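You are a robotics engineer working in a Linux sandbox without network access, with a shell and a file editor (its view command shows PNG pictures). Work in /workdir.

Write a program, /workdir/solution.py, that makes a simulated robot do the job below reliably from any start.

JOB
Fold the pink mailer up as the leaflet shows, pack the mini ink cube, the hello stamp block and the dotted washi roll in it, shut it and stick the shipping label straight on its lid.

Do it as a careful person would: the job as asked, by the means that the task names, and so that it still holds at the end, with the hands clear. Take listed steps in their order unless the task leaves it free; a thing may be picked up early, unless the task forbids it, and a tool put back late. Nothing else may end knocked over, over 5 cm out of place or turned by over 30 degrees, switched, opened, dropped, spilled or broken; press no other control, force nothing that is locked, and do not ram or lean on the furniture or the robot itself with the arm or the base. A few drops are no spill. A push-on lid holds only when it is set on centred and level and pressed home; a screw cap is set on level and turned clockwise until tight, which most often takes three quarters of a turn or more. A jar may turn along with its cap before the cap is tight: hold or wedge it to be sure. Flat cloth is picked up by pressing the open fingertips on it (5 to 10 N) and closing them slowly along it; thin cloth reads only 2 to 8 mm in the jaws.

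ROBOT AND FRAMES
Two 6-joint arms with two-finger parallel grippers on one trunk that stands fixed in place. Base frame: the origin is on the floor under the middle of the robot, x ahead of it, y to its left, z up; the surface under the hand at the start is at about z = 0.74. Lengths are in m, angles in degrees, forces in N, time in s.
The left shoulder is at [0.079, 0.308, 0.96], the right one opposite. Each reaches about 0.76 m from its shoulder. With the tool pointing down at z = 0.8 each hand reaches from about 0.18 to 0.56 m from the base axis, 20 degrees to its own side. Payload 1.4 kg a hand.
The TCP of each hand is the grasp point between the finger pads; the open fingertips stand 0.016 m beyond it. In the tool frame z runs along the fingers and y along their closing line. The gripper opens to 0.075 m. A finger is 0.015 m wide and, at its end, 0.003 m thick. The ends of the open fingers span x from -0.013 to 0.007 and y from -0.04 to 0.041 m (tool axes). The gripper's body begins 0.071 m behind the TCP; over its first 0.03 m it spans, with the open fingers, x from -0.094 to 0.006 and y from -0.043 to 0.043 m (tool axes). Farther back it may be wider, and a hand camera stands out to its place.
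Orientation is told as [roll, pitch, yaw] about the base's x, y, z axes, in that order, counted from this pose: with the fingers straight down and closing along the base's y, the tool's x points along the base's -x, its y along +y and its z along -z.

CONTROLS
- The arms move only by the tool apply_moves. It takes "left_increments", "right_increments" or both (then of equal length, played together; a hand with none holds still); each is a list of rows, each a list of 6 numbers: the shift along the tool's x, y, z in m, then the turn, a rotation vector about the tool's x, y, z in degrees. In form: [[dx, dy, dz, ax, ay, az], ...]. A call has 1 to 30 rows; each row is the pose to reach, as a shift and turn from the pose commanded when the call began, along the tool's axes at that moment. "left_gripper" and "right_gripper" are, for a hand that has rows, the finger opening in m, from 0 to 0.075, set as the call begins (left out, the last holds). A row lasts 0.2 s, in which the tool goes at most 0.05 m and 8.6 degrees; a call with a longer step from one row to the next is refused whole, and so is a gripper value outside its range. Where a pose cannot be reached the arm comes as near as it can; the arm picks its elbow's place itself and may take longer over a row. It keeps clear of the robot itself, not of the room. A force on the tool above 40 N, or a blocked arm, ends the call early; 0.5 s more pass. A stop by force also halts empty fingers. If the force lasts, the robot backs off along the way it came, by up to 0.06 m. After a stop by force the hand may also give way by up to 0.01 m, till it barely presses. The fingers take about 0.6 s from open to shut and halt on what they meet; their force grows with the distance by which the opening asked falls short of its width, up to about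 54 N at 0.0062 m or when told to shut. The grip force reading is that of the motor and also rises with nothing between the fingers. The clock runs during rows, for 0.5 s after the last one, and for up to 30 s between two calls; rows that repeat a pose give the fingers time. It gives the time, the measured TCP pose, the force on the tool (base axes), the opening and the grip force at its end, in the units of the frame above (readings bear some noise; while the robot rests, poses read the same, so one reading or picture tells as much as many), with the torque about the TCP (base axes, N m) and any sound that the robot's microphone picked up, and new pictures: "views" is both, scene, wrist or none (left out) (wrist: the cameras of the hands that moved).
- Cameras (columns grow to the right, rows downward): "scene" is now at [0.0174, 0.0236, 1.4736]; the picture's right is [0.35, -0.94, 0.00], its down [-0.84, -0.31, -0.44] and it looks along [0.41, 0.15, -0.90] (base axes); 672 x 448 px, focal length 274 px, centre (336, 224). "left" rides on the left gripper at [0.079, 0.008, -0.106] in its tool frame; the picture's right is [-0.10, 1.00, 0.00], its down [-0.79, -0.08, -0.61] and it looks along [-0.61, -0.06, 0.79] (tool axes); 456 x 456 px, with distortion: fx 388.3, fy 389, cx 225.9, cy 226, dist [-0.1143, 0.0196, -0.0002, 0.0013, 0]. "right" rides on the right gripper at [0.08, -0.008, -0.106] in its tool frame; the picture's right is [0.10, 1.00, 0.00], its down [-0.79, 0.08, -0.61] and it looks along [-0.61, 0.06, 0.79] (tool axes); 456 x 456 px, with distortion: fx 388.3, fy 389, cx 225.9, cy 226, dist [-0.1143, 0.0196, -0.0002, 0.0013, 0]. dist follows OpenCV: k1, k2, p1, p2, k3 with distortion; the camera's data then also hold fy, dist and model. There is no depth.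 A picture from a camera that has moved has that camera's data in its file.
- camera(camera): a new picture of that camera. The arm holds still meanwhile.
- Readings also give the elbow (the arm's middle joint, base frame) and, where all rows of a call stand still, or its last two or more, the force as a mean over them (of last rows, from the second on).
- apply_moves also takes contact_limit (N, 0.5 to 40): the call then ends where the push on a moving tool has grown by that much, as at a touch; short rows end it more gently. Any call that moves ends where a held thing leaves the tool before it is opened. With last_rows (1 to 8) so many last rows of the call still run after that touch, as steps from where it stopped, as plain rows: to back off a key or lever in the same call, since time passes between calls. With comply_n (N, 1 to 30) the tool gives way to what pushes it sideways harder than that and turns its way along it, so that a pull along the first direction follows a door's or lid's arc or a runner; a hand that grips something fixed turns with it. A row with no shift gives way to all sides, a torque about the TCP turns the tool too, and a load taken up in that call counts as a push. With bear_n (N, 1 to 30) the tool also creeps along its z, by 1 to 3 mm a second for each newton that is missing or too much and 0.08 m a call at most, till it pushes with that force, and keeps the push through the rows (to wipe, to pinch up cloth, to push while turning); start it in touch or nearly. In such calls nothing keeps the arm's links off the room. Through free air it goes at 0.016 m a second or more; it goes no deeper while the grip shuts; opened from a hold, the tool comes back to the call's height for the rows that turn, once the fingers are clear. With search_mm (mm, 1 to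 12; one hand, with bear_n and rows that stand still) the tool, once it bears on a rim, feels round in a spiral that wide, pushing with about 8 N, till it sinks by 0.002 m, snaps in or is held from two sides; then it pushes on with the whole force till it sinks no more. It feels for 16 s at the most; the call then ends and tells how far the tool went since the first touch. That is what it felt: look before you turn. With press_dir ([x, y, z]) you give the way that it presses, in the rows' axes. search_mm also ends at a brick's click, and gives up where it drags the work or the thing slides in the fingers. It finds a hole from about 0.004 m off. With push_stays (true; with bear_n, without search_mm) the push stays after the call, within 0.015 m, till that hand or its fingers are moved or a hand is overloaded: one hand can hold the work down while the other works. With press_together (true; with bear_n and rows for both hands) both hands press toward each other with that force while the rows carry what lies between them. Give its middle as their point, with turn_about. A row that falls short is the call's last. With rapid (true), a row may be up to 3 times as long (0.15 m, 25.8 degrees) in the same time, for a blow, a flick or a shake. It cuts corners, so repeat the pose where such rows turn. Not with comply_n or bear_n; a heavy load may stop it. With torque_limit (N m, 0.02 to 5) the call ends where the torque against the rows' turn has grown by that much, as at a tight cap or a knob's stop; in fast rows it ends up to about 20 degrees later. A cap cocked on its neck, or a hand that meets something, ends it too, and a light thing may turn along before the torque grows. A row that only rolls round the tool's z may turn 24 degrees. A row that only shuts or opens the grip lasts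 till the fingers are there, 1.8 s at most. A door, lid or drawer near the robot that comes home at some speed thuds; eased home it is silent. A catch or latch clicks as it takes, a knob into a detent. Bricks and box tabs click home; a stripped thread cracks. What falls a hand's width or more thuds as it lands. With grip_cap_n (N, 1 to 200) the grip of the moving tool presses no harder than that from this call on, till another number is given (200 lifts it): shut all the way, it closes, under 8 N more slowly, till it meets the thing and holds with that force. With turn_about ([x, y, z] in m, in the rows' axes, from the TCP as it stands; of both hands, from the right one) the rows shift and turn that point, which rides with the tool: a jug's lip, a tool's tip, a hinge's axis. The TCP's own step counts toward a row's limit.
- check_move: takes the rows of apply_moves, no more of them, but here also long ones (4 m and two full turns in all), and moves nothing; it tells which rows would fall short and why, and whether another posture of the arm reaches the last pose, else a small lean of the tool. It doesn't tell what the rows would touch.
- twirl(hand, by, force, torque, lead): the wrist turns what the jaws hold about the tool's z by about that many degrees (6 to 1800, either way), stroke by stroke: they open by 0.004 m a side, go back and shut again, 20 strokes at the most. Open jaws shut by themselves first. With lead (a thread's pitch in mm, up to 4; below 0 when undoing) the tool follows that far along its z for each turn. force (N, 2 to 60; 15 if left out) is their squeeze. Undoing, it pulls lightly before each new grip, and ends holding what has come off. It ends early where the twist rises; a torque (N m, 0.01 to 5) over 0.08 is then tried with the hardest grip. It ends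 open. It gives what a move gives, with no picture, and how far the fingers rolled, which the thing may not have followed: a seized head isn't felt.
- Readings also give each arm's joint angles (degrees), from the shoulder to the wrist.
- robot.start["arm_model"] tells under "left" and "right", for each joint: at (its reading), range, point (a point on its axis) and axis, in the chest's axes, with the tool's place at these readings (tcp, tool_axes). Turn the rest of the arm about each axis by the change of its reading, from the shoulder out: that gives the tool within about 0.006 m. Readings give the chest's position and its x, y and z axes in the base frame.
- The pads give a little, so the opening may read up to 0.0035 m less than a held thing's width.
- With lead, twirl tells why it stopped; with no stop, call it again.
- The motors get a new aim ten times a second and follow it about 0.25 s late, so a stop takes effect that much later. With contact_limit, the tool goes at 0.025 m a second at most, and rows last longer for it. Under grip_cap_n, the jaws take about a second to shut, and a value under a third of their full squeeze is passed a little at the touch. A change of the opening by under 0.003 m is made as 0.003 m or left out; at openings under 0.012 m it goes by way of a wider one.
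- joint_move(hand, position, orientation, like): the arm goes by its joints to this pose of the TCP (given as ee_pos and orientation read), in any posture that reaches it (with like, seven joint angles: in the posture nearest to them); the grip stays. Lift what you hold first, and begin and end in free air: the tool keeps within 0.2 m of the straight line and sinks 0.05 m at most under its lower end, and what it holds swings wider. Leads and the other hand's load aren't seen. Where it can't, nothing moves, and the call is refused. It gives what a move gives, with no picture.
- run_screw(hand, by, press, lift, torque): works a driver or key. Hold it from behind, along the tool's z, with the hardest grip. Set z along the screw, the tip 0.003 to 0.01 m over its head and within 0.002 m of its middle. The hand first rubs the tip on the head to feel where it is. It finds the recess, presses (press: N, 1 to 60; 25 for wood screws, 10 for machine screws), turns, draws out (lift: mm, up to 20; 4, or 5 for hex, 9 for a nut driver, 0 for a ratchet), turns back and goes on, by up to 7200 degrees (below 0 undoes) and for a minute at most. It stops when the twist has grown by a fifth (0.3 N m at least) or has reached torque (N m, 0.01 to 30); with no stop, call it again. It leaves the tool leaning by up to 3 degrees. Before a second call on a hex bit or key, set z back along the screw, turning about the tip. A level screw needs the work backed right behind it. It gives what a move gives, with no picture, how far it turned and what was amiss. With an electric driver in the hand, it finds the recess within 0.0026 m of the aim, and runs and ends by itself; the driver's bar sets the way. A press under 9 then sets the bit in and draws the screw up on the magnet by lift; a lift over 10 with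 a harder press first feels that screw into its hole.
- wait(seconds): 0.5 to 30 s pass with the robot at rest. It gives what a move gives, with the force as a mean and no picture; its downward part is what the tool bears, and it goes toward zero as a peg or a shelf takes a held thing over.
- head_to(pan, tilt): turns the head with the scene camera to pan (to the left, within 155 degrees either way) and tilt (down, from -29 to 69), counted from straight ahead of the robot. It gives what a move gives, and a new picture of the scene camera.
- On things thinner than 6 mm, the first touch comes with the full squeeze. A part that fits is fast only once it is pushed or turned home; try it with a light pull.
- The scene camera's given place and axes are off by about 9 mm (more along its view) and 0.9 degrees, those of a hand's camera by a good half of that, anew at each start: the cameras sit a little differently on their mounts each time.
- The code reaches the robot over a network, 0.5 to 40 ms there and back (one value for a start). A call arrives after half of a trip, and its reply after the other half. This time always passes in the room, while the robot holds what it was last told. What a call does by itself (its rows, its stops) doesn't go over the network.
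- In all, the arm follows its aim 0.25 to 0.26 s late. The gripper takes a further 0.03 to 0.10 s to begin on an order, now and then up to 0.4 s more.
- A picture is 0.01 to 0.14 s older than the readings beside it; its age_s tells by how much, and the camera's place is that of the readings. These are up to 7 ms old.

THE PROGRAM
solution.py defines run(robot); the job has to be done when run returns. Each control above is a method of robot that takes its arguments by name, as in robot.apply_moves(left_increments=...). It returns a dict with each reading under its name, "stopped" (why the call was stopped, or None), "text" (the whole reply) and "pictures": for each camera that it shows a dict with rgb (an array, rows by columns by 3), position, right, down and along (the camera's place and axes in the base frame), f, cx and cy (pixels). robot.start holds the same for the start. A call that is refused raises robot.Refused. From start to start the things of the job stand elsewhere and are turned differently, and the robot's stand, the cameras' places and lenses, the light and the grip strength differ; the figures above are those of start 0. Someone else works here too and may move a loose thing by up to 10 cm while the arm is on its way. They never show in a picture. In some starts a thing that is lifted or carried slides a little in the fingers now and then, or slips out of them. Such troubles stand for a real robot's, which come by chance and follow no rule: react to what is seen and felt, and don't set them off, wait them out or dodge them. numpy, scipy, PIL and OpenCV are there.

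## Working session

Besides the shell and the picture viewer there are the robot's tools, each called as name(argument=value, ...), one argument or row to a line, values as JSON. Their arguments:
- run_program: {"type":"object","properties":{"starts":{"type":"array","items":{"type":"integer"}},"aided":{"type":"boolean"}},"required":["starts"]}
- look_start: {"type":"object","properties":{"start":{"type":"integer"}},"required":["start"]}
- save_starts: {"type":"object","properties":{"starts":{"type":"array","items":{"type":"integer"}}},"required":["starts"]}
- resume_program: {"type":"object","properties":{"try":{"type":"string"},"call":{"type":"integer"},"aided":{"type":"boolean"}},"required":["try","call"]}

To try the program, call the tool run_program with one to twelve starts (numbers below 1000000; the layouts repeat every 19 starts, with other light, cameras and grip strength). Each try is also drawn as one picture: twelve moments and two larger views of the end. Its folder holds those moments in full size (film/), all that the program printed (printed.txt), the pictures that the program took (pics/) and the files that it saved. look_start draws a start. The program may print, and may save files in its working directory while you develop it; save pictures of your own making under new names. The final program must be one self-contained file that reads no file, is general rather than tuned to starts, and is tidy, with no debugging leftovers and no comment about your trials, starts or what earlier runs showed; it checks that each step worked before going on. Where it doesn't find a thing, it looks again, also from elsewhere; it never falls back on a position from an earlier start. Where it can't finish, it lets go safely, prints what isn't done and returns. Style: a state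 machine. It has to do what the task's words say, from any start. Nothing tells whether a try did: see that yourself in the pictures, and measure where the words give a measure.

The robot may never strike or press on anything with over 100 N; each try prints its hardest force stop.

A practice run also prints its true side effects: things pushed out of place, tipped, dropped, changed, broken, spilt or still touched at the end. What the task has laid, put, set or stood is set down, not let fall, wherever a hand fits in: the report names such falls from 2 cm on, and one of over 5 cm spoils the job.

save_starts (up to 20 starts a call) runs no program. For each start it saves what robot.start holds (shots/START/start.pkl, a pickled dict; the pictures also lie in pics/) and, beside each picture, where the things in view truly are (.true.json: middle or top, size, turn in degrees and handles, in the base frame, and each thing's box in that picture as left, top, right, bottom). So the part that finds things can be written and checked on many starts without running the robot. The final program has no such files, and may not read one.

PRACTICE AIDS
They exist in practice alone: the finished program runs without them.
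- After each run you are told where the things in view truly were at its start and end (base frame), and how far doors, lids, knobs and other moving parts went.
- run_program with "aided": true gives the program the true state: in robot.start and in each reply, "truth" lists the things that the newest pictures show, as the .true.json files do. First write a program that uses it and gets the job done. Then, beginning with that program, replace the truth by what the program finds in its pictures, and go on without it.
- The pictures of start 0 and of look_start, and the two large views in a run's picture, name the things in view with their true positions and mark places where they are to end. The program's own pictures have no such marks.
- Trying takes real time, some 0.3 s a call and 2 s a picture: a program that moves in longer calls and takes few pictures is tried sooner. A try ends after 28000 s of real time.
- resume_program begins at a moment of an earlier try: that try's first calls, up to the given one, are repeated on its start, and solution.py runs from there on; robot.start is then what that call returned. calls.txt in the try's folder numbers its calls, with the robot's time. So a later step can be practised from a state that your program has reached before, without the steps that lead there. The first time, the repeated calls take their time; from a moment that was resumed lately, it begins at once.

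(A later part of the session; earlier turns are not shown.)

```bash
cd /workdir && cat src/55_hand.py
```

```text
# ---------------------------------------------------------------------------------------------
# Keeping clear of the room

FEEDER = ((-16, 106), (-60, 60), (0, 74))  # in the label's frame
LEAFLET_FOOT, LEAFLET_SLOPE = 235.0, 0.535  # it leans back behind the mat
BOOTH_WALLS = 574.0  # to either side of the mat's middle


class Room:
    """Where things are, and whether an arm can go among them."""

    def __init__(self, body):
        self.body, self.tracker = body, body.tracker
        self.mat = None
        self.load = None  # the hand that holds an item, the item, and the pose in which it was taken
        self.label = Thing("shipping label", "white", (75, 50, 75), 180, ground=["black"])
        self.items = [Item("washi roll", "purple", (41, 41, 17), 15, (23, 6), 45),
                      Item("ink cube", "teal", (42, 42, 18), 90, (-20, 28), 26),
                      Item("stamp block", "tan", (52, 34, 19), 180, (-15, -33), 28)]
        self.fixed, self.parked = None, {}

    def find_mat(self):
        view = self.body.view("scene")
        self.mat = find_mat(view, self.tracker.evidence(view, "green"))
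        self.furnish()
        return view

    def furnish(self):
        """Takes note of the walls, the leaflet and whatever else stands behind the mat, and of the label's feeder."""
        leaflet = [(LEAFLET_FOOT + LEAFLET_SLOPE * (z + 9) + x, y, z) for x, y, z in lattice((0, 2), (-215, 215), (0, 258))]
        walls = [lattice((-700, 460), side * (BOOTH_WALLS + vec(0, 1)), (0, 520)) for side in (1, -1)]
        lumps = [place(self.mat, lump) for lump in (leaflet, lattice((280, 282), (-520, 520), (0, 110)), *walls)]
        if self.label.pose is not None:
            lumps.append(place(self.label.pose, lattice(*FEEDER)))
        self.fixed = skin(lumps + [lattice(*BASE_PLATE)], 16)
        for hand in HANDS:
            poses = [stance((270, y * SIDE[hand], 200), 180) for y in range(450, 200, -15)]
            self.parked[hand] = next((pose for pose in poses if self.allows(
                hand, [pose, shifted(pose, 20 * SIDE[hand] * EY)], OPEN, self.fixed, 25)), poses[-1])

    def other_arm(self, hand):
        other = OTHER[hand]
        return skin(arm_lumps(other, self.body.chain(other, self.body.joints(other)), self.body.gap(other)), 20)

    def obstacles(self, hand, but=None):
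        """Points on everything except one thing and the hand's own arm."""
        things = [thing.points() for thing in (*self.items, self.label) if thing.pose is not None and thing is not but]
        return np.vstack([self.fixed, card_points(self.tracker.panels()), self.other_arm(hand), *things])

    def room_at(self, hand, joints, gap, points, enough=-np.inf):
        """The least clearance from the points and the mat over a list of joint angles, as far as it is enough."""
        least, corners = np.inf, hand_shape(hand, round(gap))[2]
        for q in joints:
            chain = self.body.chain(hand, q)
            least = min(least, clearance(hand, chain, gap, points), place(chain.pose, corners)[:, 2].min() + 3)
            if least < enough:
                break
        return least

    def allows(self, hand, poses, gap, points, margin=5.0):
        """Whether the hand reaches the poses and keeps a margin from the points there."""
        if min(solve_arm(hand, pose)[1] for pose in poses) < 0:
            return False
        joints, spare = zip(*(self.body.joints_for(hand, pose) for pose in poses))
        return min(spare) > 4 and self.room_at(hand, joints, gap, points, margin) >= margin

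    def travel(self, hand, pose, gap):
        """Takes a free hand to a pose by the first of several ways that keeps clear of everything."""
        start, points = self.body.goal(hand), self.obstacles(hand)
        ways = [[start, pose]]
        detours = ((20, 0), (60, 0), (20, 60), (60, 60), (110, 0), (110, 70), (40, 140), (110, 140), (180, 70))
        for level, (rise, aside) in itertools.product(sorted((start[2, 3], pose[2, 3]), reverse=True), detours):
            first, last = (shifted(end, vec(0, aside * SIDE[hand], max(level + rise - end[2, 3], 0))) for end in (start, pose))
            ways += [[start, last, pose], [start, first, pose], [start, first, last, pose]]
        ways += [[start, shifted(start, 50 * EZ), self.parked[hand], shifted(pose, vec(0, aside * SIDE[hand], 70)), pose]
                 for aside in (0, 70)]
        ends = [self.body.joints_for(hand, end)[0] for end in (start, pose)]
        wanted, best, chosen = min(14.0, self.room_at(hand, ends, gap, points)) - 2, -np.inf, None
        for way in itertools.takewhile(lambda _: best < wanted, ways):
            joints, spare = zip(*(self.body.joints_for(hand, stop) for stop in way))
            if min(spare[1:]) >= 1:
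                path = np.vstack([np.linspace(a, b, int(np.abs((a - b) * (2, 2, 2, 1, 1, 0.7)).max() / 4) + 3)[1:]
                                  for a, b in zip(joints, joints[1:])])
                room = self.room_at(hand, path, gap, points, best)
                if room > best:
                    best, chosen = room, way
        require(best > min(wanted, 4) - 3, f"the {hand} hand finds no free way")
        for stop in chosen[1:]:
            self.body.swing({hand: stop}, {hand: gap})

    def park(self, hand):
        self.travel(hand, self.parked[hand], OPEN)

    def vantage(self, hand, target, camera_side, lean, towards, distance):
        """Brings a hand's camera to look at a point, if there is room for that. Returns the picture or None."""
        rotation = stance(target, SIDE[hand] * camera_side, (lean, SIDE[hand] * towards))
        pose = rotation @ frame(-place(CAMERA_MOUNT[hand], distance * EZ))
        if not self.allows(hand, [pose], OPEN, self.obstacles(hand), 24):
            return None
        self.travel(hand, pose, OPEN)
        return self.body.view(hand)

    def sees(self, thing, view):
        if view is None:
            return False
        hidden = self.tracker.robot_mask(view)
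        if thing is not self.label:
            hidden = np.maximum(hidden, view.mask_of([place(self.label.pose, lattice((-45, 106), *FEEDER[1:]))], 2))
        found = thing.find(view, hidden, self.mat)
        if found and PANELS["floor"].covers(place(inverse(self.tracker.box), [thing.pose[:3, 3]]))[0]:
            thing.find(view, hidden, self.mat, CARD)
        return found

    def search(self, thing):
        """Finds a thing with the scene camera, or else by looking over the mat with the hands' cameras."""
        view = self.body.view("scene")
        if self.sees(thing, view):
            return
        for hand in HANDS:
            self.park(hand)
        view = self.body.view("scene")
        if self.sees(thing, view):
            return
        spots = place(self.mat, lattice((-130, 10, 150), (-320, -160, 0, 160, 320), [thing.height]))
        hidden = view.read(cv2.blur(1 - view.tinted("green") - view.tinted("pink"), (45, 45)), spots)
        moved = 0 if thing.pose is None else norm(spots - thing.pose[:3, 3])
        for spot in spots[np.argsort(moved / 200 - hidden)]:
            hand = "left" if spot[1] > 0 else "right"
            home = SIDE[hand] * atan2(*(SHOULDER[hand] - spot)[1::-1])
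            bearings = [(home + side, -18, home + side) for side in (0, -90, 60)] + [(home, 12, home), (90, 30, -40), (90, 25, 0)]
            views = (self.vantage(hand, spot, *bearing, 270) for bearing in bearings)
            if self.sees(thing, next((view for view in views if view), None)):
                return
        raise Trouble(f"the {thing.name} is nowhere to be seen")

    def look(self, hands=HANDS, bent=None):
        """Fits the mailer to new pictures. bent gives the likely angles of the creases that were just worked."""
        tracker = self.tracker
        views = [self.body.view(name) for name in (*hands, "scene")]
        tracker.loosen(4, 2.5)
        for crease, angle in (bent or {}).items():
            tracker.expect(crease, angle, 6)
        state, cover = tracker.state, tracker.cover
        for reach, twist in ((0, 0), (30, 20), (130, 60), (130, 180)):
            tracker.state, tracker.cover = state.copy(), cover.copy()
            if reach:
                tracker.aim(views[-1])
                tracker.find_box(views[-1], plan_of(tracker.box), reach, twist)
                if "back" not in tracker.locked:
                    tracker.find_angle(views, "back")
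            for crease in bent or {}:
                tracker.find_angle(views, crease)
            if reach or tracker.misfit(views[-1]) < 0.08:
                tracker.update(views)
                if tracker.agreement() > 0.55:
                    return views
        tracker.state, tracker.cover = state, cover
        raise Trouble("the mailer does not look as expected")


class Hand:
    """A hand at work on the mailer. Poses and pushes are told in the mailer's frame as for the left hand;
    the right hand mirrors them."""

    def __init__(self, name, room):
        self.name, self.room, self.body, self.tracker = name, room, room.body, room.tracker
        self.mirror = np.diag([1.0, SIDE[name], 1.0, 1.0])
        self.holds, self.at_work = None, False

    def axes(self):
        return (self.tracker.box @ self.mirror)[:3, :3]

    def world(self, pose):
        return self.tracker.box @ self.mirror @ pose @ self.mirror

    def local(self, pose):
        return self.mirror @ inverse(self.tracker.box) @ pose @ self.mirror

    def here(self):
        return self.local(self.body.goal(self.name))

    def miss(self):
        """By how much the fingertips are off where they were sent."""
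        return (self.local(self.body.pose(self.name)) - self.here())[:3, 3]

    def gap(self):
        return self.body.gap(self.name)

    def angle(self, crease):
        return self.tracker.angles[f"{self.name} {crease}"]

    def expect(self, angles):
        for crease, angle in angles.items():
            self.tracker.expect(f"{self.name} {crease}", angle, 4)

    def roomiest(self, poses, gap, force):
        """The pose for pressing down in which the hand is clearest of its limits, the room and the other arm.
        The robot also keeps the pose that is asked for, which lies deeper, well away from its base."""
        name, other, body = self.name, OTHER[self.name], self.body
        points, base = np.vstack([self.room.fixed, self.room.other_arm(name)]), skin([lattice(*BASE_PLATE)], 16)
        other_chain = body.chain(other, body.joints(other))

        def room(pose):
            q, spare = body.joints_for(name, self.world(pose))
            asked = Chain(name, q + give_for(name, q, -force * EZ))
            upper_arm = skin(arm_lumps(name, asked, gap)[-1:], 20)
            return min(spare, clearance(name, body.chain(name, q), gap, points), clearance(name, asked, gap, base) - 13,
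                       clearance(other, other_chain, body.gap(other), upper_arm))

        return max(poses, key=room)

    def travel(self, pose, gap=0):
        self.let_go()
        self.room.travel(self.name, self.world(pose), gap)
        self.at_work = False

    def park(self):
        self.travel(self.local(self.room.parked[self.name]), OPEN)

    def approach(self, pose, gap=0):
        """Goes to a pose near the mailer and looks from there; follows if the mailer has been moved."""
        for _ in range(3):
            self.travel(pose, gap)
            self.room.look([self.name])
            if apart(self.here(), pose)[0] < 8:
                return
        raise Trouble("the mailer does not stay in its place")

    def go(self, *poses, push=(0, 0, 0), **options):
        self.at_work = True
        self.body.move(self.name, *map(self.world, poses), push=np.array(push, float) @ self.axes().T, **options)

    def by(self, *shift, **options):
        self.go(shifted(self.here(), vec(*shift)), **options)

    def stroke(self, poses, pushes, speed=60.0, **options):
        """Goes through poses, each with its own push."""
        last, was = self.here(), self.body.arms[self.name].push @ self.axes()
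        rows, forces = [], []
        for pose, push in zip(poses, np.array(pushes, float)):
            steps = in_steps({self.name: [last, pose]}, speed * ROW_TIME, 6)[self.name]
            rows += steps
            forces += list(np.linspace(was, push, len(steps) + 1)[1:])
            last, was = pose, push
        self.go(*rows, push=forces, speed=1.5 * speed, **options)

    def settle(self):
        self.body.settle(self.name)

    def pinch(self, force, **options):
        self.body.grip(self.name, 0, grip_cap_n=force, **options)

    def dwell(self, seconds):
        self.body.note(self.body.robot.wait(seconds=seconds))

    def let_go(self):
        """Ends a hold and lifts the hand off."""
        if self.holds:
            pinching, self.holds = self.holds == "pinch", None
            self.go(self.here())
            if pinching:
                self.go(self.here(), gap=30, grip_cap_n=200)
            self.by(0, 0, 45 if pinching else 20)
            self.body.arms[self.name].in_step = False

    def back_off(self):
        """Draws the hand out from wherever a failed step has left it."""
        caught = self.at_work and not self.holds
        self.let_go()
        self.at_work, here = False, self.body.pose(self.name)
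        self.body.move(self.name, here)
        if caught or norm(card_points(self.tracker.panels()) - here[:3, 3]).min() < 25:
            ways = [shifted(here @ frame((up - 48) * EZ), up * EZ) for up in (0, 24, 48)]
            free = (way for way in ways if self.room.allows(self.name, [way], self.gap(), self.room.fixed))
            self.body.move(self.name, next(free, ways[-1]), speed=40)
        self.body.arms[self.name].in_step = False

    def stand_by(self):
        """Waits beside the mailer, with the camera on it."""
        self.travel(stance((0, 225, 125), 90, (20, 90)), OPEN)
```

```bash
cd /workdir && cat src/60_job.py
```

```text
# ---------------------------------------------------------------------------------------------
# Sliding the blank to where both hands can work on it

BLANK_MIDDLE = frame((38, 0, 0))
FINGER_SPOTS = np.array([(-28, 204, 0), (-28, -204, 0), (-76, 135, 0), (214, 76, 0)])  # where fingers touch the mat
WRIST_SPOTS = np.array([(250, 225, 130), (250, -225, 130), (285, 225, 130)])  # how far out the wrists swing
CAMERA_SPOTS = lattice([-170], (-140, 140), [0])  # how near the robot the hands' cameras come


def work_place(room, angles, slack=18):
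    """Where the mailer should lie with such folds. That is where it lies now, unless it does worse there by slack.
    The last of the fingers' and of the wrists' spots belong to raising the lid."""
    hand, raised = leading_hand(room), angles.get("back", 0) > 10
    fingers, wrists = (spots[:-1 if raised else None] * (1, SIDE[hand], 1) for spots in (FINGER_SPOTS, WRIST_SPOTS))
    bulk = np.vstack([card_points(folded(np.eye(4), angles), ["flap"])[::3], wrists])
    to_mat, (_, mat_y, mat_yaw) = inverse(room.mat), plan_of(room.mat)

    def worth(plans):
        x, y, yaw = plans.T
        ahead, aside, up = place(to_mat, spread_out(bulk, plans)).T
        middle = place(inverse(room.label.pose), spread_out(BLANK_MIDDLE[None, :3, 3], plans))[:, 0]
        nearest = spread_out(CAMERA_SPOTS, plans)[..., 0].min(axis=1)
        lacks = {"leaflet": np.minimum(ahead - LEAFLET_SLOPE * up - LEAFLET_FOOT, 250 - np.abs(aside)).max(axis=0) + 14,
                 "mat": (np.abs(place(to_mat, spread_out(fingers, plans))[..., :2]) - MAT).max(axis=(1, 2)) + 10,
                 "feeder": 250 - norm(middle - np.clip(middle, *np.transpose(FEEDER))),
                 "base": np.maximum((178 - nearest) / 2, 2 * raised * (174 - nearest)),
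                 "reach": norm(spread_out(fingers, plans)[:, -1] - SHOULDER[hand]) - 595,
                 "walls": np.abs(place(to_mat, plans * (1, 1, 0))[:, 1]) + 390 - BOOTH_WALLS}
        return -(4 * np.maximum(list(lacks.values()), 0).sum(axis=0) + 2 * np.abs(wrap(yaw - mat_yaw / 5))
                 + 0.6 * np.abs(x - 355) + 0.2 * np.abs(y - mat_y - 10) + 0.5 * np.maximum(np.abs(y) - 70, 0))

    now = plan_of(room.tracker.box)
    best = best_plan(worth, vec(350, 0, mat_yaw / 5), 160, 4, 0, 1)
    return lying(*(now if np.diff(worth(np.array([now, best])))[0] < slack else best))


def leading_hand(room):
    """The hand that begins the folding: the left one, unless the mat lies far to the right."""
    return "left" if room.mat[1, 3] > -110 else "right"


def in_slot(slot, camera_side, tilt, y=76.7, z=0.8, cant=6):
    """One tip of the open fingers in a slot of the floor, the other a little above the card."""
    finger = 30 * slot * (1 if camera_side else -1)
    return stance((0, slot * y, z + 6 * sin(tilt)), camera_side, (tilt, camera_side + 180), (cant, 90 * slot),
                  at=(0, finger, 0))


def feel_into_slot(room, hand, hook):
    """Slides a fingertip over the slot until it drops in, and returns the push that keeps it there.
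    It goes towards the shoulder: the other way, friction wedges the soft arm into the card."""
    body, tracker = room.body, room.tracker
    outward = unit((tracker.box @ (hook(80) - hook(70)))[:3, 3])
    way = np.sign(outward @ (SHOULDER[hand] - (tracker.box @ hook())[:3, 3]))
    first, last, middle = 76 + way * vec(-5, 12, 3)
    for _ in range(2):
        room.travel(hand, tracker.box @ hook(first, 25), 60)
        room.look([hand])
        if apart(body.goal(hand), tracker.box @ hook(first, 25))[0] < 8:
            break
    body.move(hand, tracker.box @ hook(first, 6), speed=40)
    body.settle(hand)
    body.move(hand, tracker.box @ hook(first, 2), push=-1.5 * EZ)
    down = (np.clip(0.7 * (body.pose(hand)[2, 3] - body.goal(hand)[2, 3]), -1, 3) - 2.2) * EZ
    body.move(hand, tracker.box @ hook(last, 1), speed=10, push=0.7 * way * outward + down + 0.7 * EZ)
    body.move(hand, *(tracker.box @ shifted(hook(middle), x * EX) for x in (6, -6, 0)), speed=20, push=down)
    return down


def drag(room, goal):
    """Takes the blank along by a slot, as far towards the goal as one hand can."""
    body, tracker = room.body, room.tracker
    stops = [tracker.box @ BLANK_MIDDLE, goal @ BLANK_MIDDLE]
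    if apart(*stops)[1] > 25:
        stops[1:1] = [frame(stops[1][:3, 3] + (-12, 8, 0), stop[:3, :3]) for stop in stops]
    path = [stop @ inverse(BLANK_MIDDLE) for stop in stops[:1] + in_steps({"blank": stops}, 25, 12)["blank"]]
    reached, hand, hook = 1, None, None
    for name in sorted(HANDS, key=lambda name: -SIDE[name] * goal[1, 3]):
        points = room.obstacles(name)
        points = points[points[:, 2] > 6]
        for tilt, camera_side, slot in itertools.product((0, 9, 18), (180, 0), (SIDE[name], -SIDE[name])):
            pose = in_slot(slot, camera_side, tilt, z=8)
            count = len(list(itertools.takewhile(lambda stop: room.allows(name, [stop @ pose], 60, points, 8), path)))
            if count > reached:
                reached, hand, hook = count, name, functools.partial(in_slot, slot, camera_side, tilt)
    require(hand, "no hand can take the mailer along")
    down = feel_into_slot(room, hand, hook)
    aim = end = path[reached - 1]
    body.move(hand, *(stop @ hook() for stop in path[:reached]), speed=45, push=down)
    for _ in range(4):
        tracker.put_box(*plan_of(end), 20, 15)
        room.look([hand])
        lost = apart(body.pose(hand), tracker.box @ hook())[0] > 18
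        if lost or norm(vec(*apart(end, tracker.box)) / (4, 1.5)) < 1:
            break
        aim = blend(tracker.box, end, 0.9) @ inverse(tracker.box) @ aim
        body.move(hand, aim @ hook(), speed=25, push=down)
    eased = lying(*plan_of(body.pose(hand) @ inverse(hook())))
    body.move(hand, *(eased @ hook(77.5, z, cant) for z, cant in ((1, 6), (3, 0), (14, -10), (36, -10))), speed=40)


# ---------------------------------------------------------------------------------------------
# Carrying the things to pack

GRIP_ON_ITEMS = 14.0
LEANS = (10, -12, 35, -28)


def gap_for(item):
    return 2 * item.half[1] + 18


def is_packed(item, box):
    return (np.abs(place(inverse(box), item.pose[:3, 3])[:2]) < (42, 66)).all()


def in_the_way(item, spot, box):
    """Whether an item at a spot lies where the card or the hands pass low during the folding."""
    local = np.abs(place(inverse(box), spot)[:2] - [(-20, 0), (100, 0)])
    return norm(np.maximum(local - [(70, 240), (215, 212)], 0)).min() < item.radius


def grasps(room, hand, item, pose, leans, points):
    """The grasps, as (side, lean), with which a hand can take or leave an item that has a pose."""
    sides = sorted(range(0, 360, item.symmetry), key=lambda side: abs(wrap(plan_of(pose)[2] + side)))
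    for lean, side in itertools.product(leans, sides):
        grasp = pose @ item.grasp(side, lean)
        if all(room.allows(hand, [shifted(grasp, up * EZ)], gap, points, 8) for up, gap in ((4, gap_for(item)), (36, OPEN))):
            yield side, lean


def can_carry(room, hand, item, stops, points):
    return room.allows(hand, in_steps({hand: stops}, 40, 20)[hand], 2 * item.half[1], points, 5)


def hand_beside(box, spot):
    return "left" if place(inverse(box), spot)[1] > 0 else "right"


def way_into_box(box, hand, item):
    """The hand's poses that bring a held item from beside the mailer to just above its place in it."""
    x, y, _ = item.berth[:3, 3]
    stops = [(max(x - 6, -8), 175 * SIDE[hand], 28), (x - 6, 125 * SIDE[hand], 70), (x - 6, y, 70), (x - 2, y, 26), (x, y, 23),
             (x, y, CARD + 4)]
    return [box @ frame(stop) @ item.grasp(0, item.lean) for stop in stops]


def packing_grasp(room, hand, item, pose, box, points):
    """A grasp with which an item that has this pose can go straight into the mailer, or None."""
    for grasp in grasps(room, hand, item, pose, [item.lean], points):
        if can_carry(room, hand, item, [shifted(pose @ item.grasp(*grasp), 28 * EZ), way_into_box(box, hand, item)[0]], points):
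            return grasp
    return None


def free_spots(room, item, box, for_folding):
    """Where on the mat an item could be left; the places that are near it and away from the robot come first."""
    others = [thing for thing in room.items if thing is not item]
    card = card_points(room.tracker.panels())
    spots = [spot for spot in place(room.mat, lattice(range(-170, 171, 20), range(-372, 373, 12), [0]))
             if not (for_folding and in_the_way(item, spot + 8 * unit(box[:3, 3] - spot), box))
             and norm(card - spot).min() > item.radius + 15
             and all(norm(spot - thing.pose[:3, 3]) > item.radius + thing.radius + 22 for thing in others)]
    return sorted(spots, key=lambda spot: norm(spot - item.pose[:3, 3]) + 2 * max(0, 400 - spot[0]))[:120:3]


def parking(room, item, box, spots):
    """A hand, a grasp and a free pose to which they can bring an item, best one fit to pack it from; or None."""
    points = {hand: room.obstacles(hand, item) for hand in HANDS}
    picks = {hand: list(grasps(room, hand, item, item.pose, LEANS, points[hand])) for hand in HANDS}
    yaws = (0, -45, 45, 90)[:1 + item.symmetry // 60]
    for (packable, twist), spot, yaw in itertools.product(((True, 120), (False, 175)), spots, yaws):
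        pose, hand = lying(*spot[:2], yaw), hand_beside(box, spot)
        if not picks[hand] or packable and not packing_grasp(room, hand, item, pose, box, points[hand]):
            continue
        for (side, lean), pick in itertools.product(grasps(room, hand, item, pose, LEANS, points[hand]), picks[hand]):
            stops = [shifted(stop, 25 * EZ) for stop in (item.pose @ item.grasp(*pick), pose @ item.grasp(side, lean))]
            if pick[1] == lean and apart(*stops)[1] < twist and can_carry(room, hand, item, stops, points[hand]):
                return hand, pick, pose @ lying(0, 0, side - pick[0])
    return None


def tugging(room, item, spots):
    """A hand, its pose round an item that allows no proper grasp, and a free way along the mat."""
    here = item.pose[:3, 3]
    for hand in sorted(HANDS, key=lambda hand: -SIDE[hand] * here[1]):
        points = room.obstacles(hand, item)
        low = points[points[:, 2] < item.height + 5, None, :2]
        ways = [way for way in (unit(spot - here) * np.clip(norm(spot - here), 50, 110) for spot in spots)
                if norm(low - (here + np.outer((0.5, 0.75, 1), way))[:, :2]).min() > item.radius]
        headings = sorted(range(-180, 180, 15), key=abs)
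        for way, short, lean, heading in itertools.product(ways[::15], (0, 6, 12), (10, -12, -32), headings):
            pose = lying(*here[:2], heading) @ frame(short * EX) @ item.grasp(0, lean)
            if room.allows(hand, [shifted(pose, 4 * EZ), shifted(pose, way + 4 * EZ), pose @ frame(-45 * EZ)], OPEN, points, 7):
                return hand, pose, way
    raise Trouble(f"there is no way to put the {item.name} aside")


def pick(room, hand, item, grasp):
    """Takes hold of an item, after looking once more where it is. Returns by how much the hand is off the grasp."""
    body = room.body
    planned = item.pose @ item.grasp(*grasp)
    room.travel(hand, shifted(planned, 36 * EZ), OPEN)
    require(room.sees(item, body.view(hand)), f"the {item.name} is not where it was")
    pose = min((item.pose @ item.grasp(side, grasp[1]) for side in range(0, 360, item.symmetry)),
               key=lambda pose: apart(pose, planned)[1])
    if item.symmetry < 90:
        pose[:3, :3] = planned[:3, :3]
    require((np.array(apart(pose, planned)) < (14, 12)).all(), f"the {item.name} has been moved")
    body.move(hand, shifted(pose, 22 * EZ), gap=gap_for(item))
    body.move(hand, pose, speed=40)
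    body.settle(hand)
    body.grip(hand, 0, grip_cap_n=GRIP_ON_ITEMS)
    room.load, miss = (hand, item, pose), place(inverse(pose), body.pose(hand)[:3, 3])
    carry(room, shifted(pose, 8 * EZ))
    return frame(miss * (1, 0, 1))


def carry(room, *poses, speed=70.0):
    hand, item, _ = room.load
    for pose in poses:
        room.body.move(hand, pose, speed=speed)
        require(is_held(room), f"the {item.name} is not in the fingers")


def is_held(room):
    hand, item, _ = room.load
    return abs(room.body.gap(hand) - 2 * item.half[1]) < 6


def put_down(room, rise):
    """Lowers the held item the last 4 mm, until it stands, and leaves it."""
    (hand, item, _), body = room.load, room.body
    body.settle(hand)
    pose = shifted(body.goal(hand), -4 * EZ)
    body.move(hand, pose, speed=20, push=-1.5 * EZ)
    body.move(hand, pose)
    body.grip(hand, 2 * item.half[1] + 7)
    room.load = None
    body.move(hand, shifted(pose, 22 * EZ), speed=40)
    body.move(hand, shifted(pose, rise))
    body.arms[hand].in_step = False


def open_and_rise(room):
    hand, room.load = room.load[0], None
    room.body.grip(hand, min(room.body.gap(hand) + 12, OPEN))
    room.body.move(hand, shifted(room.body.goal(hand), 40 * EZ))
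    room.body.arms[hand].in_step = False


def put_back(room):
    """Returns the item to where it was taken, if it is still in the fingers."""
    hand, _, home = room.load
    if is_held(room):
        here = room.body.pose(hand)
        height = max(here[2, 3], 85 if apart(here, home)[0] > 60 else 0, home[2, 3] + 4)
        carry(room, *(shifted(pose, (height - pose[2, 3]) * EZ) for pose in (here, home)), shifted(home, 4 * EZ))
        put_down(room, 40 * EZ)
    else:
        open_and_rise(room)


def tug(room, item, hand, pose, way):
    """Catches an item between the wide open fingers, however it is turned, and draws it along the mat."""
    body, was = room.body, item.pose[:3, 3]
    room.travel(hand, pose @ frame(-45 * EZ), OPEN)
    room.sees(item, body.view(hand))
    require(norm(item.pose[:3, 3] - was) < 14, f"the {item.name} has been moved")
    pose = shifted(pose, pose[:3, 1] * (pose[:3, 1] @ (item.pose[:3, 3] - was)))
    body.move(hand, pose, speed=40)
    body.grip(hand, 0, grip_cap_n=GRIP_ON_ITEMS)
    room.load = hand, item, pose
    body.move(hand, shifted(pose, way), speed=50)
    open_and_rise(room)
    return shifted(item.pose, way)


def transfer(room, item, hand, grasp, pose):
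    pick(room, hand, item, grasp)
    start, end = room.body.goal(hand), pose @ item.grasp(*grasp)
    line = np.linspace(item.pose[:3, 3], pose[:3, 3], 20)
    crowded = any(norm(line - thing.pose[:3, 3]).min() < 85 for thing in room.items if thing is not item)
    rise = 25 if crowded else 9
    carry(room, shifted(start, (rise - 8) * EZ), shifted(end, rise * EZ), shifted(end, 4 * EZ))
    put_down(room, 40 * EZ)
    return pose


def put_aside(room, item, box, for_folding):
    spots = free_spots(room, item, box, for_folding)
    plan = parking(room, item, box, spots)
    bring, (hand, *how) = (transfer, plan) if plan else (tug, tugging(room, item, spots))
    item.pose = bring(room, item, hand, *how)
    room.body.grip(hand, OPEN)
    require(room.sees(item, room.body.view(hand)), f"the {item.name} is not where it was put")
< truncated lines 297-386 >
... room.find_mat()
        self.body.swing(room.parked)
        view = room.find_mat()
        tracker.find_box(view, plan_of(room.mat), 240, 180)
        tracker.loosen(30, 3)
        tracker.update([view])
        require(tracker.agreement() > 0.6, "the mailer is not in sight")
        for thing in (room.label, *room.items):
            if not room.sees(thing, view):
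                room.search(thing)
            room.furnish()
        return "calibrate"

    def calibrate(self):
        """Learns the arms' and the cameras' errors by looking at the blank's corners from many sides."""
        room, tracker = self.room, self.tracker
        corners = [(x, s * y, 0) for x, y in ((-100, 85), (-54, 120), (54, 120), (104, 90), (200, 72)) for s in (1, -1)]
        self.park()
        for hand in HANDS:
            handy = vec(330, tracker.box[1, 3] + 100 * SIDE[hand], 0)
            targets = sorted(place(tracker.box, corners), key=lambda corner: norm(corner - handy))
            sights = (room.vantage(hand, place(tracker.box, (x, 0, 0)), *bearing) for x in (20, 75) for bearing in BEARINGS[::-1])
            views = list(itertools.islice(filter(None, sights), 2))
            for count, (*bearing, distance) in enumerate(BEARINGS, self.failures):
                sights = (room.vantage(hand, target, *bearing, distance + farther)
                          for farther in (0, 50) for target in [targets[count % 3]] + targets)
                views += itertools.islice(filter(None, sights), 1)
            require(len(views) >= 6, f"the {hand} camera cannot get near the mailer")
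            tips = find_fingertips(views)
            require(tips is not None, f"the {hand} camera does not show its fingertips")
            tracker.fit_fingertips(views[0], tips)
            tracker.update(views, (60, 40, 25, 12, 7, 4, 3))
            require(tracker.agreement() > 0.63, f"the {hand} camera's pictures do not agree")
            room.park(hand)
        room.look([])
        view = room.find_mat()
        for thing in (room.label, *room.items):
            room.sees(thing, view)
        room.furnish()
        return "make_room"

    def make_room(self):
        room = self.room
        box = work_place(room, {})
        for item in sorted(room.items, key=lambda item: -norm(item.pose[:3, 3] - box[:3, 3])):
            if in_the_way(item, item.pose[:3, 3], box):
                room.search(item)
                put_aside(room, item, box, for_folding=True)
                return "make_room"
        if self.worker.name != leading_hand(room):
            self.swap_roles()
        return "square_up"

    def square_up(self):
        for attempt in range(4):
            goal = work_place(self.room, self.tracker.angles, 18 + 6 * attempt + 24 * self.failures)
            if max(apart(goal, self.tracker.box)) < 1:
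                return "raise_lid" if self.angle("back") < 22 else "stand_ear"
            self.park()
            drag(self.room, goal)
            self.park()
            self.room.look([])
        raise Trouble("the mailer does not come to lie square")

    # -- folding the tray

    def raise_lid(self):
        hold_floor_middle(self.helper)
        if self.angle("back") < 10:
            pry_lid(self.worker, (4.7, 4, 5.5, 3.5)[self.failures])
            self.measure(back=17)
        swing_lid(self.worker, 78)
        self.measure(back=33)
        require(self.angle("back") >= 22, "the back wall does not stay up")
        return "square_up"

    def stand_ear(self):
        hold_floor(self.helper)
        if self.worker.angle("front ear") < 12:
            pry_front_ear(self.worker, (4.5, 6, 5, 7)[self.failures])
            self.measure(front_ear=30)
            require(self.worker.angle("front ear") >= 12, "the front ear did not come off the mat")
        else:
            self.worker.approach(at_flat_ear(30, 62))
        stand_front_ear(self.worker)
        self.measure(front_ear=88)
        require(self.worker.angle("front ear") > 68, "the front ear does not stand")
        return "lift_front"

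    def lift_front(self):
        hold_floor(self.helper)
        lift_front_wall(self.worker)
        self.measure(front=38)
        require(self.angle("front") > 24, "the front wall does not stay up")
        return "stand_back"

    def stand_back(self):
        self.worker.stand_by()
        hold_side_flap(self.helper)
        harder = self.failures if self.angle("back") > 60 else 0
        bend_back_wall_over(self.worker, 149 + harder, 9 + harder)
        self.measure(back=88)
        require(self.angle("back") > 80 - self.failures, "the back wall does not stand")
        return "first_back_ear"

    def first_back_ear(self):
        hold_side_flap(self.helper)
        tuck_back_ear(self.worker, 157)
        self.measure(back=75, back_ear=92)
        require(self.worker.angle("back ear") >= TUCKED, "a back ear does not stay in")
        if self.angle("back") < 85:
            swing_lid(self.worker, 97)
            self.measure(back=88)
        return "stand_front"

    def stand_front(self):
        hold_side_wall(self.worker)
        raise_front_wall(self.helper)
        self.tracker.expect("front", 89, 1.5)
        return "side_wall"

    def side_wall(self):
        hand = self.worker
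        hold_front_wall(self.helper)
        if hand.angle("top") < 12:
            curl_side_flap(hand, (5, 6, 4.5, 7)[self.failures])
            self.measure(top=28)
            require(hand.angle("top") >= 12, "the side flap did not come off the mat")
        raise_side_wall(hand)
        hand.expect(SPRUNG_SIDE)
        roll_side_wall(hand)
        click_side_wall(hand)
        if self.body.clicked:
            hand.expect(LOCKED_SIDE)
        self.measure(outer=hand.angle("outer"))
        require(hand.angle("outer") > 80, "the side wall did not lock")
        self.tracker.lock({f"{hand.name} {crease}": angle for crease, angle in LOCKED_SIDE.items()})
        self.tracker.lock({"front": 89.5, "back": 89.5})
        if not self.body.clicked:
            press_side_wall(hand)
        return "pack" if self.helper.angle("outer") > 80 else "change_sides"

    def change_sides(self):
        self.helper.stand_by()
        self.swap_roles()
        return "other_ears"

    def other_ears(self):
        hold_front_wall(self.helper)
        if self.worker.angle("back ear") < TUCKED:
            tuck_back_ear(self.worker, 147 + 3 * self.failures)
            self.measure(back_ear=92)
        if self.worker.angle("front ear") < TUCKED:
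            tuck_front_ear(self.worker, 154 + 3 * self.failures)
            self.measure(front_ear=92)
        require(min(self.worker.angle("back ear"), self.worker.angle("front ear")) >= TUCKED, "an ear does not stay in")
        return "side_wall"

    # -- packing

    def pack(self):
        room = self.room
        self.park()
        view = room.look([])[0]
        for item in room.items:
            if not room.sees(item, view) and not is_packed(item, self.tracker.box):
                room.search(item)
        loose = [item for item in room.items if not is_packed(item, self.tracker.box)]
        if not loose:
            return "wing"
        item, box = loose[0], self.tracker.box
        hand = hand_beside(box, item.pose[:3, 3])
        grasp = packing_grasp(room, hand, item, item.pose, box, room.obstacles(hand, item))
        if not grasp:
            put_aside(room, item, box, for_folding=False)
            return "pack"
        off_grasp = pick(room, hand, item, grasp)
        carry(room, shifted(self.body.goal(hand), 20 * EZ), *way_into_box(box, hand, item)[:2])
        room.look([hand])
        carry(room, *(pose @ off_grasp for pose in way_into_box(self.tracker.box, hand, item)[2:]), speed=50)
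        put_down(room, self.tracker.box[:3, :3] @ (-8, 0, 75))
        item.pose = self.tracker.box @ item.berth
        return "pack"

    # -- shutting

    def wing(self):
        self.worker.stand_by()
        hold_front_wall(self.helper)
        fold_wing(self.worker)
        self.measure(wing=91)
        require(self.worker.angle("wing") > 78, "a wing does not stay folded")
        if self.helper.angle("wing") > 70:
            return "tuck_flap"
        self.swap_roles()
        return "wing"

    def tuck_flap(self):
        hold_front_wall(self.helper)
        fold_tuck_flap(self.worker)
        self.measure(flap=45)
        require(self.angle("flap") > 30, "the tuck flap does not stay folded")
        return "make_elbow_room"

    def make_elbow_room(self):
        """Slides the mailer, while its front wall can still be held, to where the label can be laid on it."""
        away = vec(8, *vec(-4, -3) * SIDE[labelling_hand(self.room)])
        places = [lying(*plan_of(self.tracker.box) + steps * away) for steps in range(-1, 10)]
        fit = list(itertools.islice((box for box in places if label_style(self.room, box)), 3))
        if fit and fit[0] is not places[0]:
            self.worker.park()
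            hold_front_wall(self.helper)
            slide_tray(self.helper, fit[-1])
            require(apart(self.tracker.box, fit[-1])[0] < 15, "the mailer did not come along")
        return "shut"

    def look_at_lid(self):
        self.worker.stand_by()
        self.tracker.expect("flap", 89, 1)
        self.measure(lid=91)
        if self.angle("lid") < FLAP_INSIDE:
            self.tracker.expect("flap", 50, 3)

    def shut(self):
        hand = self.worker
        if self.failures:
            self.look_at_lid()
        hold_wall_top(self.helper)
        if self.angle("lid") > FLAP_INSIDE:
            hand.approach(on_lid(55), 52)
        else:
            if self.angle("lid") > 33:
                open_lid(hand)
                self.measure(lid=20)
            steer_lid(hand, (1, 2, 2.6, 1.6)[self.failures])
        press_lid(hand)
        self.look_at_lid()
        require(self.angle("lid") > 86, "the lid does not stay shut")
        self.tracker.lock({"back": 91, "lid": 91, "flap": 89, "left wing": 90, "right wing": 90})
        return "take_label"

    # -- labelling

    def take_label(self):
        room, body, label, name = self.room, self.body, self.room.label, labelling_hand(self.room)
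        self.worker, self.helper = self.hands[name], self.hands[OTHER[name]]
        self.worker.let_go()
        self.helper.stand_by()
        self.style = label_style(room, self.tracker.box)
        require(self.style, "the label is out of reach")
        pose = functools.partial(at_feeder, label, self.style)
        room.travel(name, pose(-37, 62), 30)
        require(room.sees(label, body.view(name)), "the label is not on its feeder")
        body.move(name, pose(-19, 20), pose(-11, 0))
        body.settle(name)
        body.move(name, pose(2, -1), pose(2, 6), speed=20)
        body.move(name, pose(0, 3), gap=16)
        body.move(name, pose(-2, 2), gap=0, grip_cap_n=15)
        body.grip(name, 0)
        body.move(name, pose(1, 15), pose(11, 35), pose(16, 55), pose(11, 80), speed=30)
        body.swing({name: self.tracker.box @ laying(self.style, 53, 50)}, speed=80)
        require(not room.sees(label, body.view("scene")), "the label has stayed on its feeder")
        return "lay_label"

    def lay_label(self):
        body, name, style = self.body, self.worker.name, self.style
        for up in (16, 5):
            self.room.look()
            body.move(name, self.tracker.box @ laying(style, 53, up), speed=40)
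            body.settle(name)
        body.move(name, *(self.tracker.box @ laying(style, slope) for slope in (48, 35, 20, 10)), speed=30)
        return "leave_label"

    def leave_label(self):
        """The label sticks to the lower finger, so it is held down while that is drawn away."""
        body, name, style, box = self.body, self.worker.name, self.style, self.tracker.box
        away = box @ laying(style, 10, 0, 52, 10)
        if apart(body.pose(name), away)[0] > 20:
            hold_label(self.helper)
            if body.gap(name) < 5:
                body.move(name, box @ laying(style, 10, gap=10), gap=10)
            body.move(name, box @ laying(style, 10, -2, 22, 10), away, speed=20)
        require(apart(body.pose(name), away)[0] < 20, "the label does not come off the finger")
        body.arms[name].in_step = False
        return "press_label"

    def press_label(self):
        hand = self.worker

        def pose(x, y, up):
            return stance((LABEL_PLACE + (x, y, up)) * (1, SIDE[hand.name], 1), 180, (18, 90))

        self.helper.stand_by()
        hand.approach(pose(31, 0, 25))
        for x, y in itertools.product(np.linspace(32, -32, 6), (0, 17, -17)):
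            hand.stroke([pose(x, y, up) for up in (8, 0, 0, 0, 0, 11)], np.outer((0, -1, -7, -7, 0, 0), EZ))
        hand.by(0, 0, 40)
        return "finish"

    def finish(self):
        self.park()
        view, wanted = self.room.look([])[0], self.tracker.box @ frame(LABEL_PLACE)
        pink = redness(view.colours(0.8))

        def contrast(plans):
            inner, outer = (place(wanted, spread_out(self.room.label.outline(grow, -2), plans)) for grow in (-2.5, 2.5))
            return np.tanh(20 * (view.read(pink, outer) - view.read(pink, inner))).mean(axis=1)

        plan = best_plan(contrast, np.zeros(3), 24, 1.5, 15, 1)
        require(contrast(plan[None])[0] > 0.4, "the label is not on the lid")
        require(norm(plan[:2]) < 14 and abs(plan[2]) < 7, "the label is not straight in its place")
        return "done"

    def done(self):
        print("The mailer is folded, packed, shut and labelled.")

    # -- when a step fails

    def recover(self):
        """Frees the hands. A front wall that nothing else holds up yet is kept for the next try."""
        if self.room.load:
            put_back(self.room)
        if self.state not in ("lay_label", "leave_label"):
            self.worker.back_off()
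        if self.state == "side_wall" and self.helper.holds == "pinch":
            pinch_wall(self.helper)
        else:
            self.helper.back_off()

    def give_up(self):
        for action in (self.recover, self.worker.back_off, self.helper.back_off, self.park):
            with contextlib.suppress(*self.mishaps):
                action()
        print("Not done:", ", ".join(part for state, part in self.PARTS.items() if state not in self.history))

    def step(self):
        self.history.append(self.state)
        try:
            require(self.history.count(self.state) <= self.VISITS, "this is getting nowhere")
            if self.failures:
                self.recover()
            self.state, self.failures = getattr(self, self.state)(), 0
        except self.mishaps as trouble:
            print(f"{self.state}: {trouble}")
            self.failures += 1
            if self.failures == self.TRIES:
                self.state, self.failures = "give_up", 0


def run(robot):
    job = Job(robot)
    while job.state:
        job.step()
```

```bash
cd /workdir && cat src/40_tracker.py
```

```text
# ---------------------------------------------------------------------------------------------
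# One estimate of the arms' errors, the cameras' mounts and the mailer's pose and folds

ARM_AT = {"left": 0, "right": 29}  # 17 kinematic errors, 6 of the camera's mount, 6 of momentary slack
SCENE_AT, BOX_AT, CREASE_AT = 58, 64, 70
ARM_SPREAD = [6, 5, 4, 0.4, 0.5, 0.5, 0.4, 0.4, 0.5, 2, 2, 2.5] + [0.55] * 5 + [5] * 3 + [0.4] * 3
SLACK = vec(0.06, 0.05, 0.03, 0.08, 0.05, 0.05)
FINGERTIP_CORNERS = np.array([(6, 39.0, -1.1), (6, -39.0, -1.1)])


class Edges:
    """Points on the mailer's rim with the places where one picture shows them."""

    def __init__(self, view, panel, local, normal, target, found, expected):
        self.view, self.expected = view, (found | expected).sum()
        self.panel, self.local, self.normal, self.target = panel[found], local[found], normal[found], target[found]
        self.miss = np.zeros(found.sum())


class Tracker:
    NAMES = np.array(list(PANELS))
    MOVED_BY = np.array([[crease in lineage(name) for crease in CREASES] for name in PANELS])

    def __init__(self):
        spread = (ARM_SPREAD + list(SLACK)) * 2 + [6, 6, 10, 0.8, 0.8, 0.8] + [0.01] * (6 + len(CREASES))
        self.state = np.zeros(len(spread))
        self.cover = np.diag(np.square(spread))
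        for at in ARM_AT.values():
            self.state[at + 4] = -1.0
        self.edges, self.locked = [], set()

    # -- what is known

    @property
    def box(self):
        x = self.state[BOX_AT:BOX_AT + 6]
        return frame(x[:3], turn((x[3], x[4], 0)) @ turn(x[5] * EZ))

    @property
    def angles(self):
        return dict(zip(CREASES, self.state[CREASE_AT:]))

    def panels(self):
        return folded(self.box, self.angles)

    def errors(self, hand):
        return self.state[ARM_AT[hand]:ARM_AT[hand] + 17]

    def chain(self, hand, view):
        slack = self.state[ARM_AT[hand] + 23:ARM_AT[hand] + 29]
        return true_chain(hand, view.joints[hand] + slack, self.errors(hand), view.swings[hand])

    def aim(self, view):
        """Gives the view its true pose; returns the camera's motion per unit of each unknown."""
        spin, slide = np.zeros((2, len(self.state), 3))

        def turns(index, axes, points):
            spin[index:index + len(axes)] = np.radians(axes)
            slide[index:index + len(axes)] = np.cross(points, np.radians(axes))

        if view.name == "scene":
            at, mount = SCENE_AT, view.given
        else:
            at, chain = ARM_AT[view.name], self.chain(view.name, view)
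            slide[at:at + 3], slide[at + 12:at + 17] = np.eye(3), chain.ways
            turns(at + 3, np.eye(3), chain.points[0])
            turns(at + 6, chain.axes, chain.points)
            turns(at + 23, chain.axes, chain.points)
            at, mount = at + 17, chain.pose @ CAMERA_MOUNT[view.name]
        view.pose = mount @ frame(self.state[at:at + 3], turn(self.state[at + 3:at + 6]))
        slide[at:at + 3] = mount[:3, :3].T
        turns(at + 3, mount[:3, :3].T, view.pose[:3, 3])
        return spin, slide

    def robot_mask(self, view):
        lumps = [lump for hand in HANDS for lump in arm_lumps(hand, self.chain(hand, view), view.gaps[hand])]
        return view.mask_of(lumps + [lattice(*BASE_PLATE) - 12 * EX], 2 if view.name == "scene" else 5)

    # -- what may have changed

    def reset(self, index, value, spread):
        self.state[index] = value
        self.cover[index, :] = self.cover[:, index] = 0
        self.cover[index, index] = np.square(spread)

    def put_box(self, x, y, yaw, shift, twist):
        self.reset(BOX_AT + np.arange(6), (x, y, 0, 0, 0, yaw), (shift, shift, 0.01, 0.01, 0.01, twist))

    def loosen(self, shift, twist):
        index = np.arange(BOX_AT, len(self.state))
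        bends = [0 if crease in self.locked else 3 if abs(angle) > 5 else 0.5 for crease, angle in self.angles.items()]
        self.cover[index, index] += np.square([shift, shift, 0, 0, 0, twist, *bends])

    def lock(self, angles):
        self.locked |= set(angles)
        for crease, angle in angles.items():
            self.expect(crease, angle, 0.6)

    def expect(self, crease, angle=None, spread=10.0):
        index = CREASE_AT + CREASES.index(crease)
        self.reset(index, self.state[index] if angle is None else angle, spread)

    # -- what the pictures add

    def evidence(self, view, tint="pink"):
        """1 where the picture shows the colour, else 0 where the robot may be in the way, else -1."""
        tinted = view.tinted(tint)
        return tinted - (1 - tinted) * (1 - self.robot_mask(view))

    def misfit(self, view):
        """The share of the mailer in sight that the picture does not show where it is believed to be."""
        seen = view.read(cv2.dilate(self.evidence(view), np.ones((3, 3))), card_points(self.panels()))
        return (seen < -0.5).sum() / max((np.abs(seen) > 0.5).sum(), 1)

    def find_box(self, view, guess, reach, twist):
        """Searches widely for where the mailer, folded as it is, covers the most pink."""
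        points, image = card_points(folded(np.eye(4), self.angles))[::7], np.minimum(self.evidence(view), 0.5)
        for shift, angle, blur in ((16, 10, 3), (5, 3, 1.2), (1.5, 1, 0.8)):
            soft = cv2.GaussianBlur(image, (0, 0), blur)
            guess = best_plan(lambda plans: view.read(soft, spread_out(points, plans)).sum(axis=1),
                              guess, reach, shift, twist, angle)
            reach, twist = shift, angle
        self.put_box(*guess, 5, 3)

    def find_angle(self, views, crease):
        """Searches all of a crease's range for where its panels account best for the pictures' pink and edges."""
        moved = [name for name in PANELS if crease in lineage(name)]
        still = {name: pose for name, pose in self.panels().items() if name not in moved}
        outlines = [place(pose, np.insert(PANELS[name].outline, 2, 1, axis=1)) for name, pose in still.items()]
        angles = np.arange(-14.0, 95.0, 2.0)
        trials = [folded(self.box, {**self.angles, crease: angle}) for angle in angles]
        score = -np.abs(angles - self.angles[crease]) / 400
        for view in views:
            evidence, light = self.evidence(view), np.log(view.colours(1.0)[..., 1] + 10)
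            unexplained = np.minimum(evidence, 1.0 - view.mask_of(outlines, 1))
            score += view.read(unexplained, np.array([card_points(poses, moved) for poses in trials])).mean(axis=1)
            if crease == "lid":  # the walls' rims look the same as a shut lid's
                continue
            rim, eye = RIMS[crease], view.pose[:3, 3]
            for index, poses in enumerate(trials):
                face = CARD * (place(inverse(poses[crease]), eye)[2] > 0)
                inner, outer = (place(poses[crease], np.insert(rim[:, :2] + way * rim[:, 2:], 2, face, axis=1))
                                for way in (-2.5, 2.5))
                step = np.tanh(np.abs(view.read(light, inner) - view.read(light, outer)) / 0.15)
                shown = (view.read(evidence, inner) > 0.5) & (view.read(np.abs(evidence), outer) > 0.99)
                score[index] += (step * shown * (first_hit(still, eye, inner) > 0.99)).mean()
        self.expect(crease, angles[score.argmax()], 3)

    def find_edges(self, view, images, reach):
        """Searches across each visible piece of rim for the step from card to what lies behind it."""
        red, tint, pink, hidden = images
        poses, eye = self.panels(), view.pose[:3, 3]
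        parts = []
        for number, (name, pose) in enumerate(poses.items()):
            rim = RIMS[name]
            face = CARD if place(inverse(pose), eye)[2] > 0 else 0.0
            local = np.c_[rim[:, :2], np.full(len(rim), face)]
            points = place(pose, local)
            parts.append((np.full(len(rim), number), local, points, rim[:, 2:] @ pose[:3, :2].T,
                          np.tile(pose[:3, 2], (len(rim), 1))))
        panel, local, points, outward, facing = (np.concatenate(part) for part in zip(*parts))
        pixels = view.project(points)
        along = unit(view.project(points + np.cross(facing, outward)) - pixels)
        normal = np.c_[along[:, 1], -along[:, 0]]
        normal *= np.sign(((view.project(points + outward) - pixels) * normal).sum(axis=1))[:, None]
        square = np.abs((unit(points - eye) * facing).sum(axis=1))
        keep = np.flatnonzero(view.inside(pixels, 5) & (square > 0.1) & (sample(hidden, pixels, 0) == 0))
        keep = keep[~np.isin(self.NAMES[panel[keep]], [name for name in self.locked if name.endswith(INSIDE)])]
        for step in (3, 0.6):
            if len(keep):
                beside = eye + view.rays(pixels[keep] + step * normal[keep])
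                keep = keep[np.isinf(first_hit(poses, eye, beside, self.NAMES[panel[keep]] if step < 1 else None))]
        panel, local, pixels, normal = panel[keep], local[keep], pixels[keep], normal[keep]

        steps = np.arange(-reach - 4, reach + 4.1, 0.5)
        line = pixels[:, None] + steps[None, :, None] * normal[:, None]
        light, colour, blocked = sample(red, line), sample(tint, line), sample(hidden, line, 0)
        drop = (light[:, 6:-10] - light[:, 10:-6]) / (light[:, :-16] + 20)
        plausible = (colour[:, :-16] > 0.05) & (colour[:, 16:] < -0.08) & (blocked[:, 8:-8] == 0)
        score = drop * plausible * np.exp(-0.5 * (steps[8:-8] / reach) ** 2)
        score[:, [0, -1]] = 0
        rows, best = np.arange(len(score)), np.clip(score.argmax(axis=1), 1, score.shape[1] - 2)
        before, peak, after = (drop[rows, best + k] for k in (-1, 0, 1))
        offset = steps[8:-8][best] + 0.25 * np.clip((before - after) / np.minimum(before - 2 * peak + after, -1e-5), -2, 2)
        return Edges(view, panel, local, normal, pixels + offset[:, None] * normal, score[rows, best] > 0.08,
                     (colour[:, -1] < -0.09) | (sample(pink, line[:, -1], 0) > 0))

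    def rows_for(self, view, points, normal, target):
        """Misses along the normals in pixels, and their slopes for motions of the camera and of the points."""
        spin, slide = self.aim(view)
        pixels = view.project(points)
        slope = np.stack([((view.project(points + 0.1 * e) - pixels) * normal).sum(axis=1) / 0.1 for e in np.eye(3)], 1)
        moment = np.cross(points, slope)
        return ((target - pixels) * normal).sum(axis=1), -(slope @ slide.T + moment @ spin.T), slope, moment

    def edge_rows(self, edges):
        poses = self.panels()
        stack = np.array(list(poses.values()))[edges.panel]
        points = np.einsum("nij,nj->ni", stack[:, :3, :3], edges.local) + stack[:, :3, 3]
        edges.miss, rows, slope, moment = self.rows_for(edges.view, points, edges.normal, edges.target)
        axes = np.radians([EX, EY, EZ] + [poses[name][:3, :3] @ PANELS[name].axis for name in CREASES])
        pivots = [self.box[:3, 3]] * 3 + [place(poses[name], PANELS[name].pivot) for name in CREASES]
        rows[:, BOX_AT:BOX_AT + 3] = slope
        rows[:, BOX_AT + 3:] = moment @ axes.T + slope @ np.cross(pivots, axes).T
        rows[:, CREASE_AT:] *= self.MOVED_BY[edges.panel]
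        return rows

    def update(self, views, reaches=(20, 12, 7, 4, 3)):
        """Fits all unknowns to the pictures, searching ever nearer to where the edges are expected."""
        for at in ARM_AT.values():
            self.reset(at + 23 + np.arange(6), 0, SLACK)
        before, firmness = self.state.copy(), np.linalg.inv(self.cover)
        images = [(view.colours(0.7)[..., 0], redness(view.colours(1.0)), view.tinted("pink")) for view in views]
        for reach in reaches:
            self.edges = []
            for view, image in zip(views, images):
                self.aim(view)
                span = max(3, reach // 3) if view.name == "scene" else reach
                self.edges.append(self.find_edges(view, (*image, self.robot_mask(view)), span))
            for _ in range(3):
                weight, pull = firmness.copy(), firmness @ (before - self.state)
                for edges in self.edges:
                    if len(edges.miss):
                        rows = self.edge_rows(edges)
                        noise = max(0.6, reach / (15 if edges.view.name == "scene" else 5))
                        trust = 1 / (8 * (noise ** 2 + edges.miss ** 2))
                        weight += rows.T @ (rows * trust[:, None])
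                        pull += rows.T @ (trust * edges.miss)
                self.state += np.linalg.solve(weight, pull)
        self.cover = np.linalg.inv(weight)
        for view in views:
            self.aim(view)

    def fit_fingertips(self, view, pixels):
        """Ties a hand's camera to its fingers."""
        before, firmness = self.state.copy(), np.linalg.inv(self.cover)
        at = ARM_AT[view.name] + 17
        for _ in range(3):
            points = np.repeat(place(self.chain(view.name, view).pose, FINGERTIP_CORNERS), 2, axis=0)
            miss, rows, _, _ = self.rows_for(view, points, np.tile(np.eye(2), (2, 1)), np.repeat(pixels, 2, axis=0))
            rows[:, :at] = rows[:, at + 6:] = 0
            weight = firmness + rows.T @ rows / 0.6 ** 2
            self.state += np.linalg.solve(weight, firmness @ (before - self.state) + rows.T @ miss / 0.6 ** 2)
        self.cover = np.linalg.inv(weight)

    def agreement(self):
        """The share of the rim in sight that the last pictures showed in its place."""
        shown = sum((np.abs(edges.miss) < (1.2 if edges.view.name == "scene" else 3)).sum() for edges in self.edges)
        return shown / max(sum(edges.expected for edges in self.edges), 20)
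```

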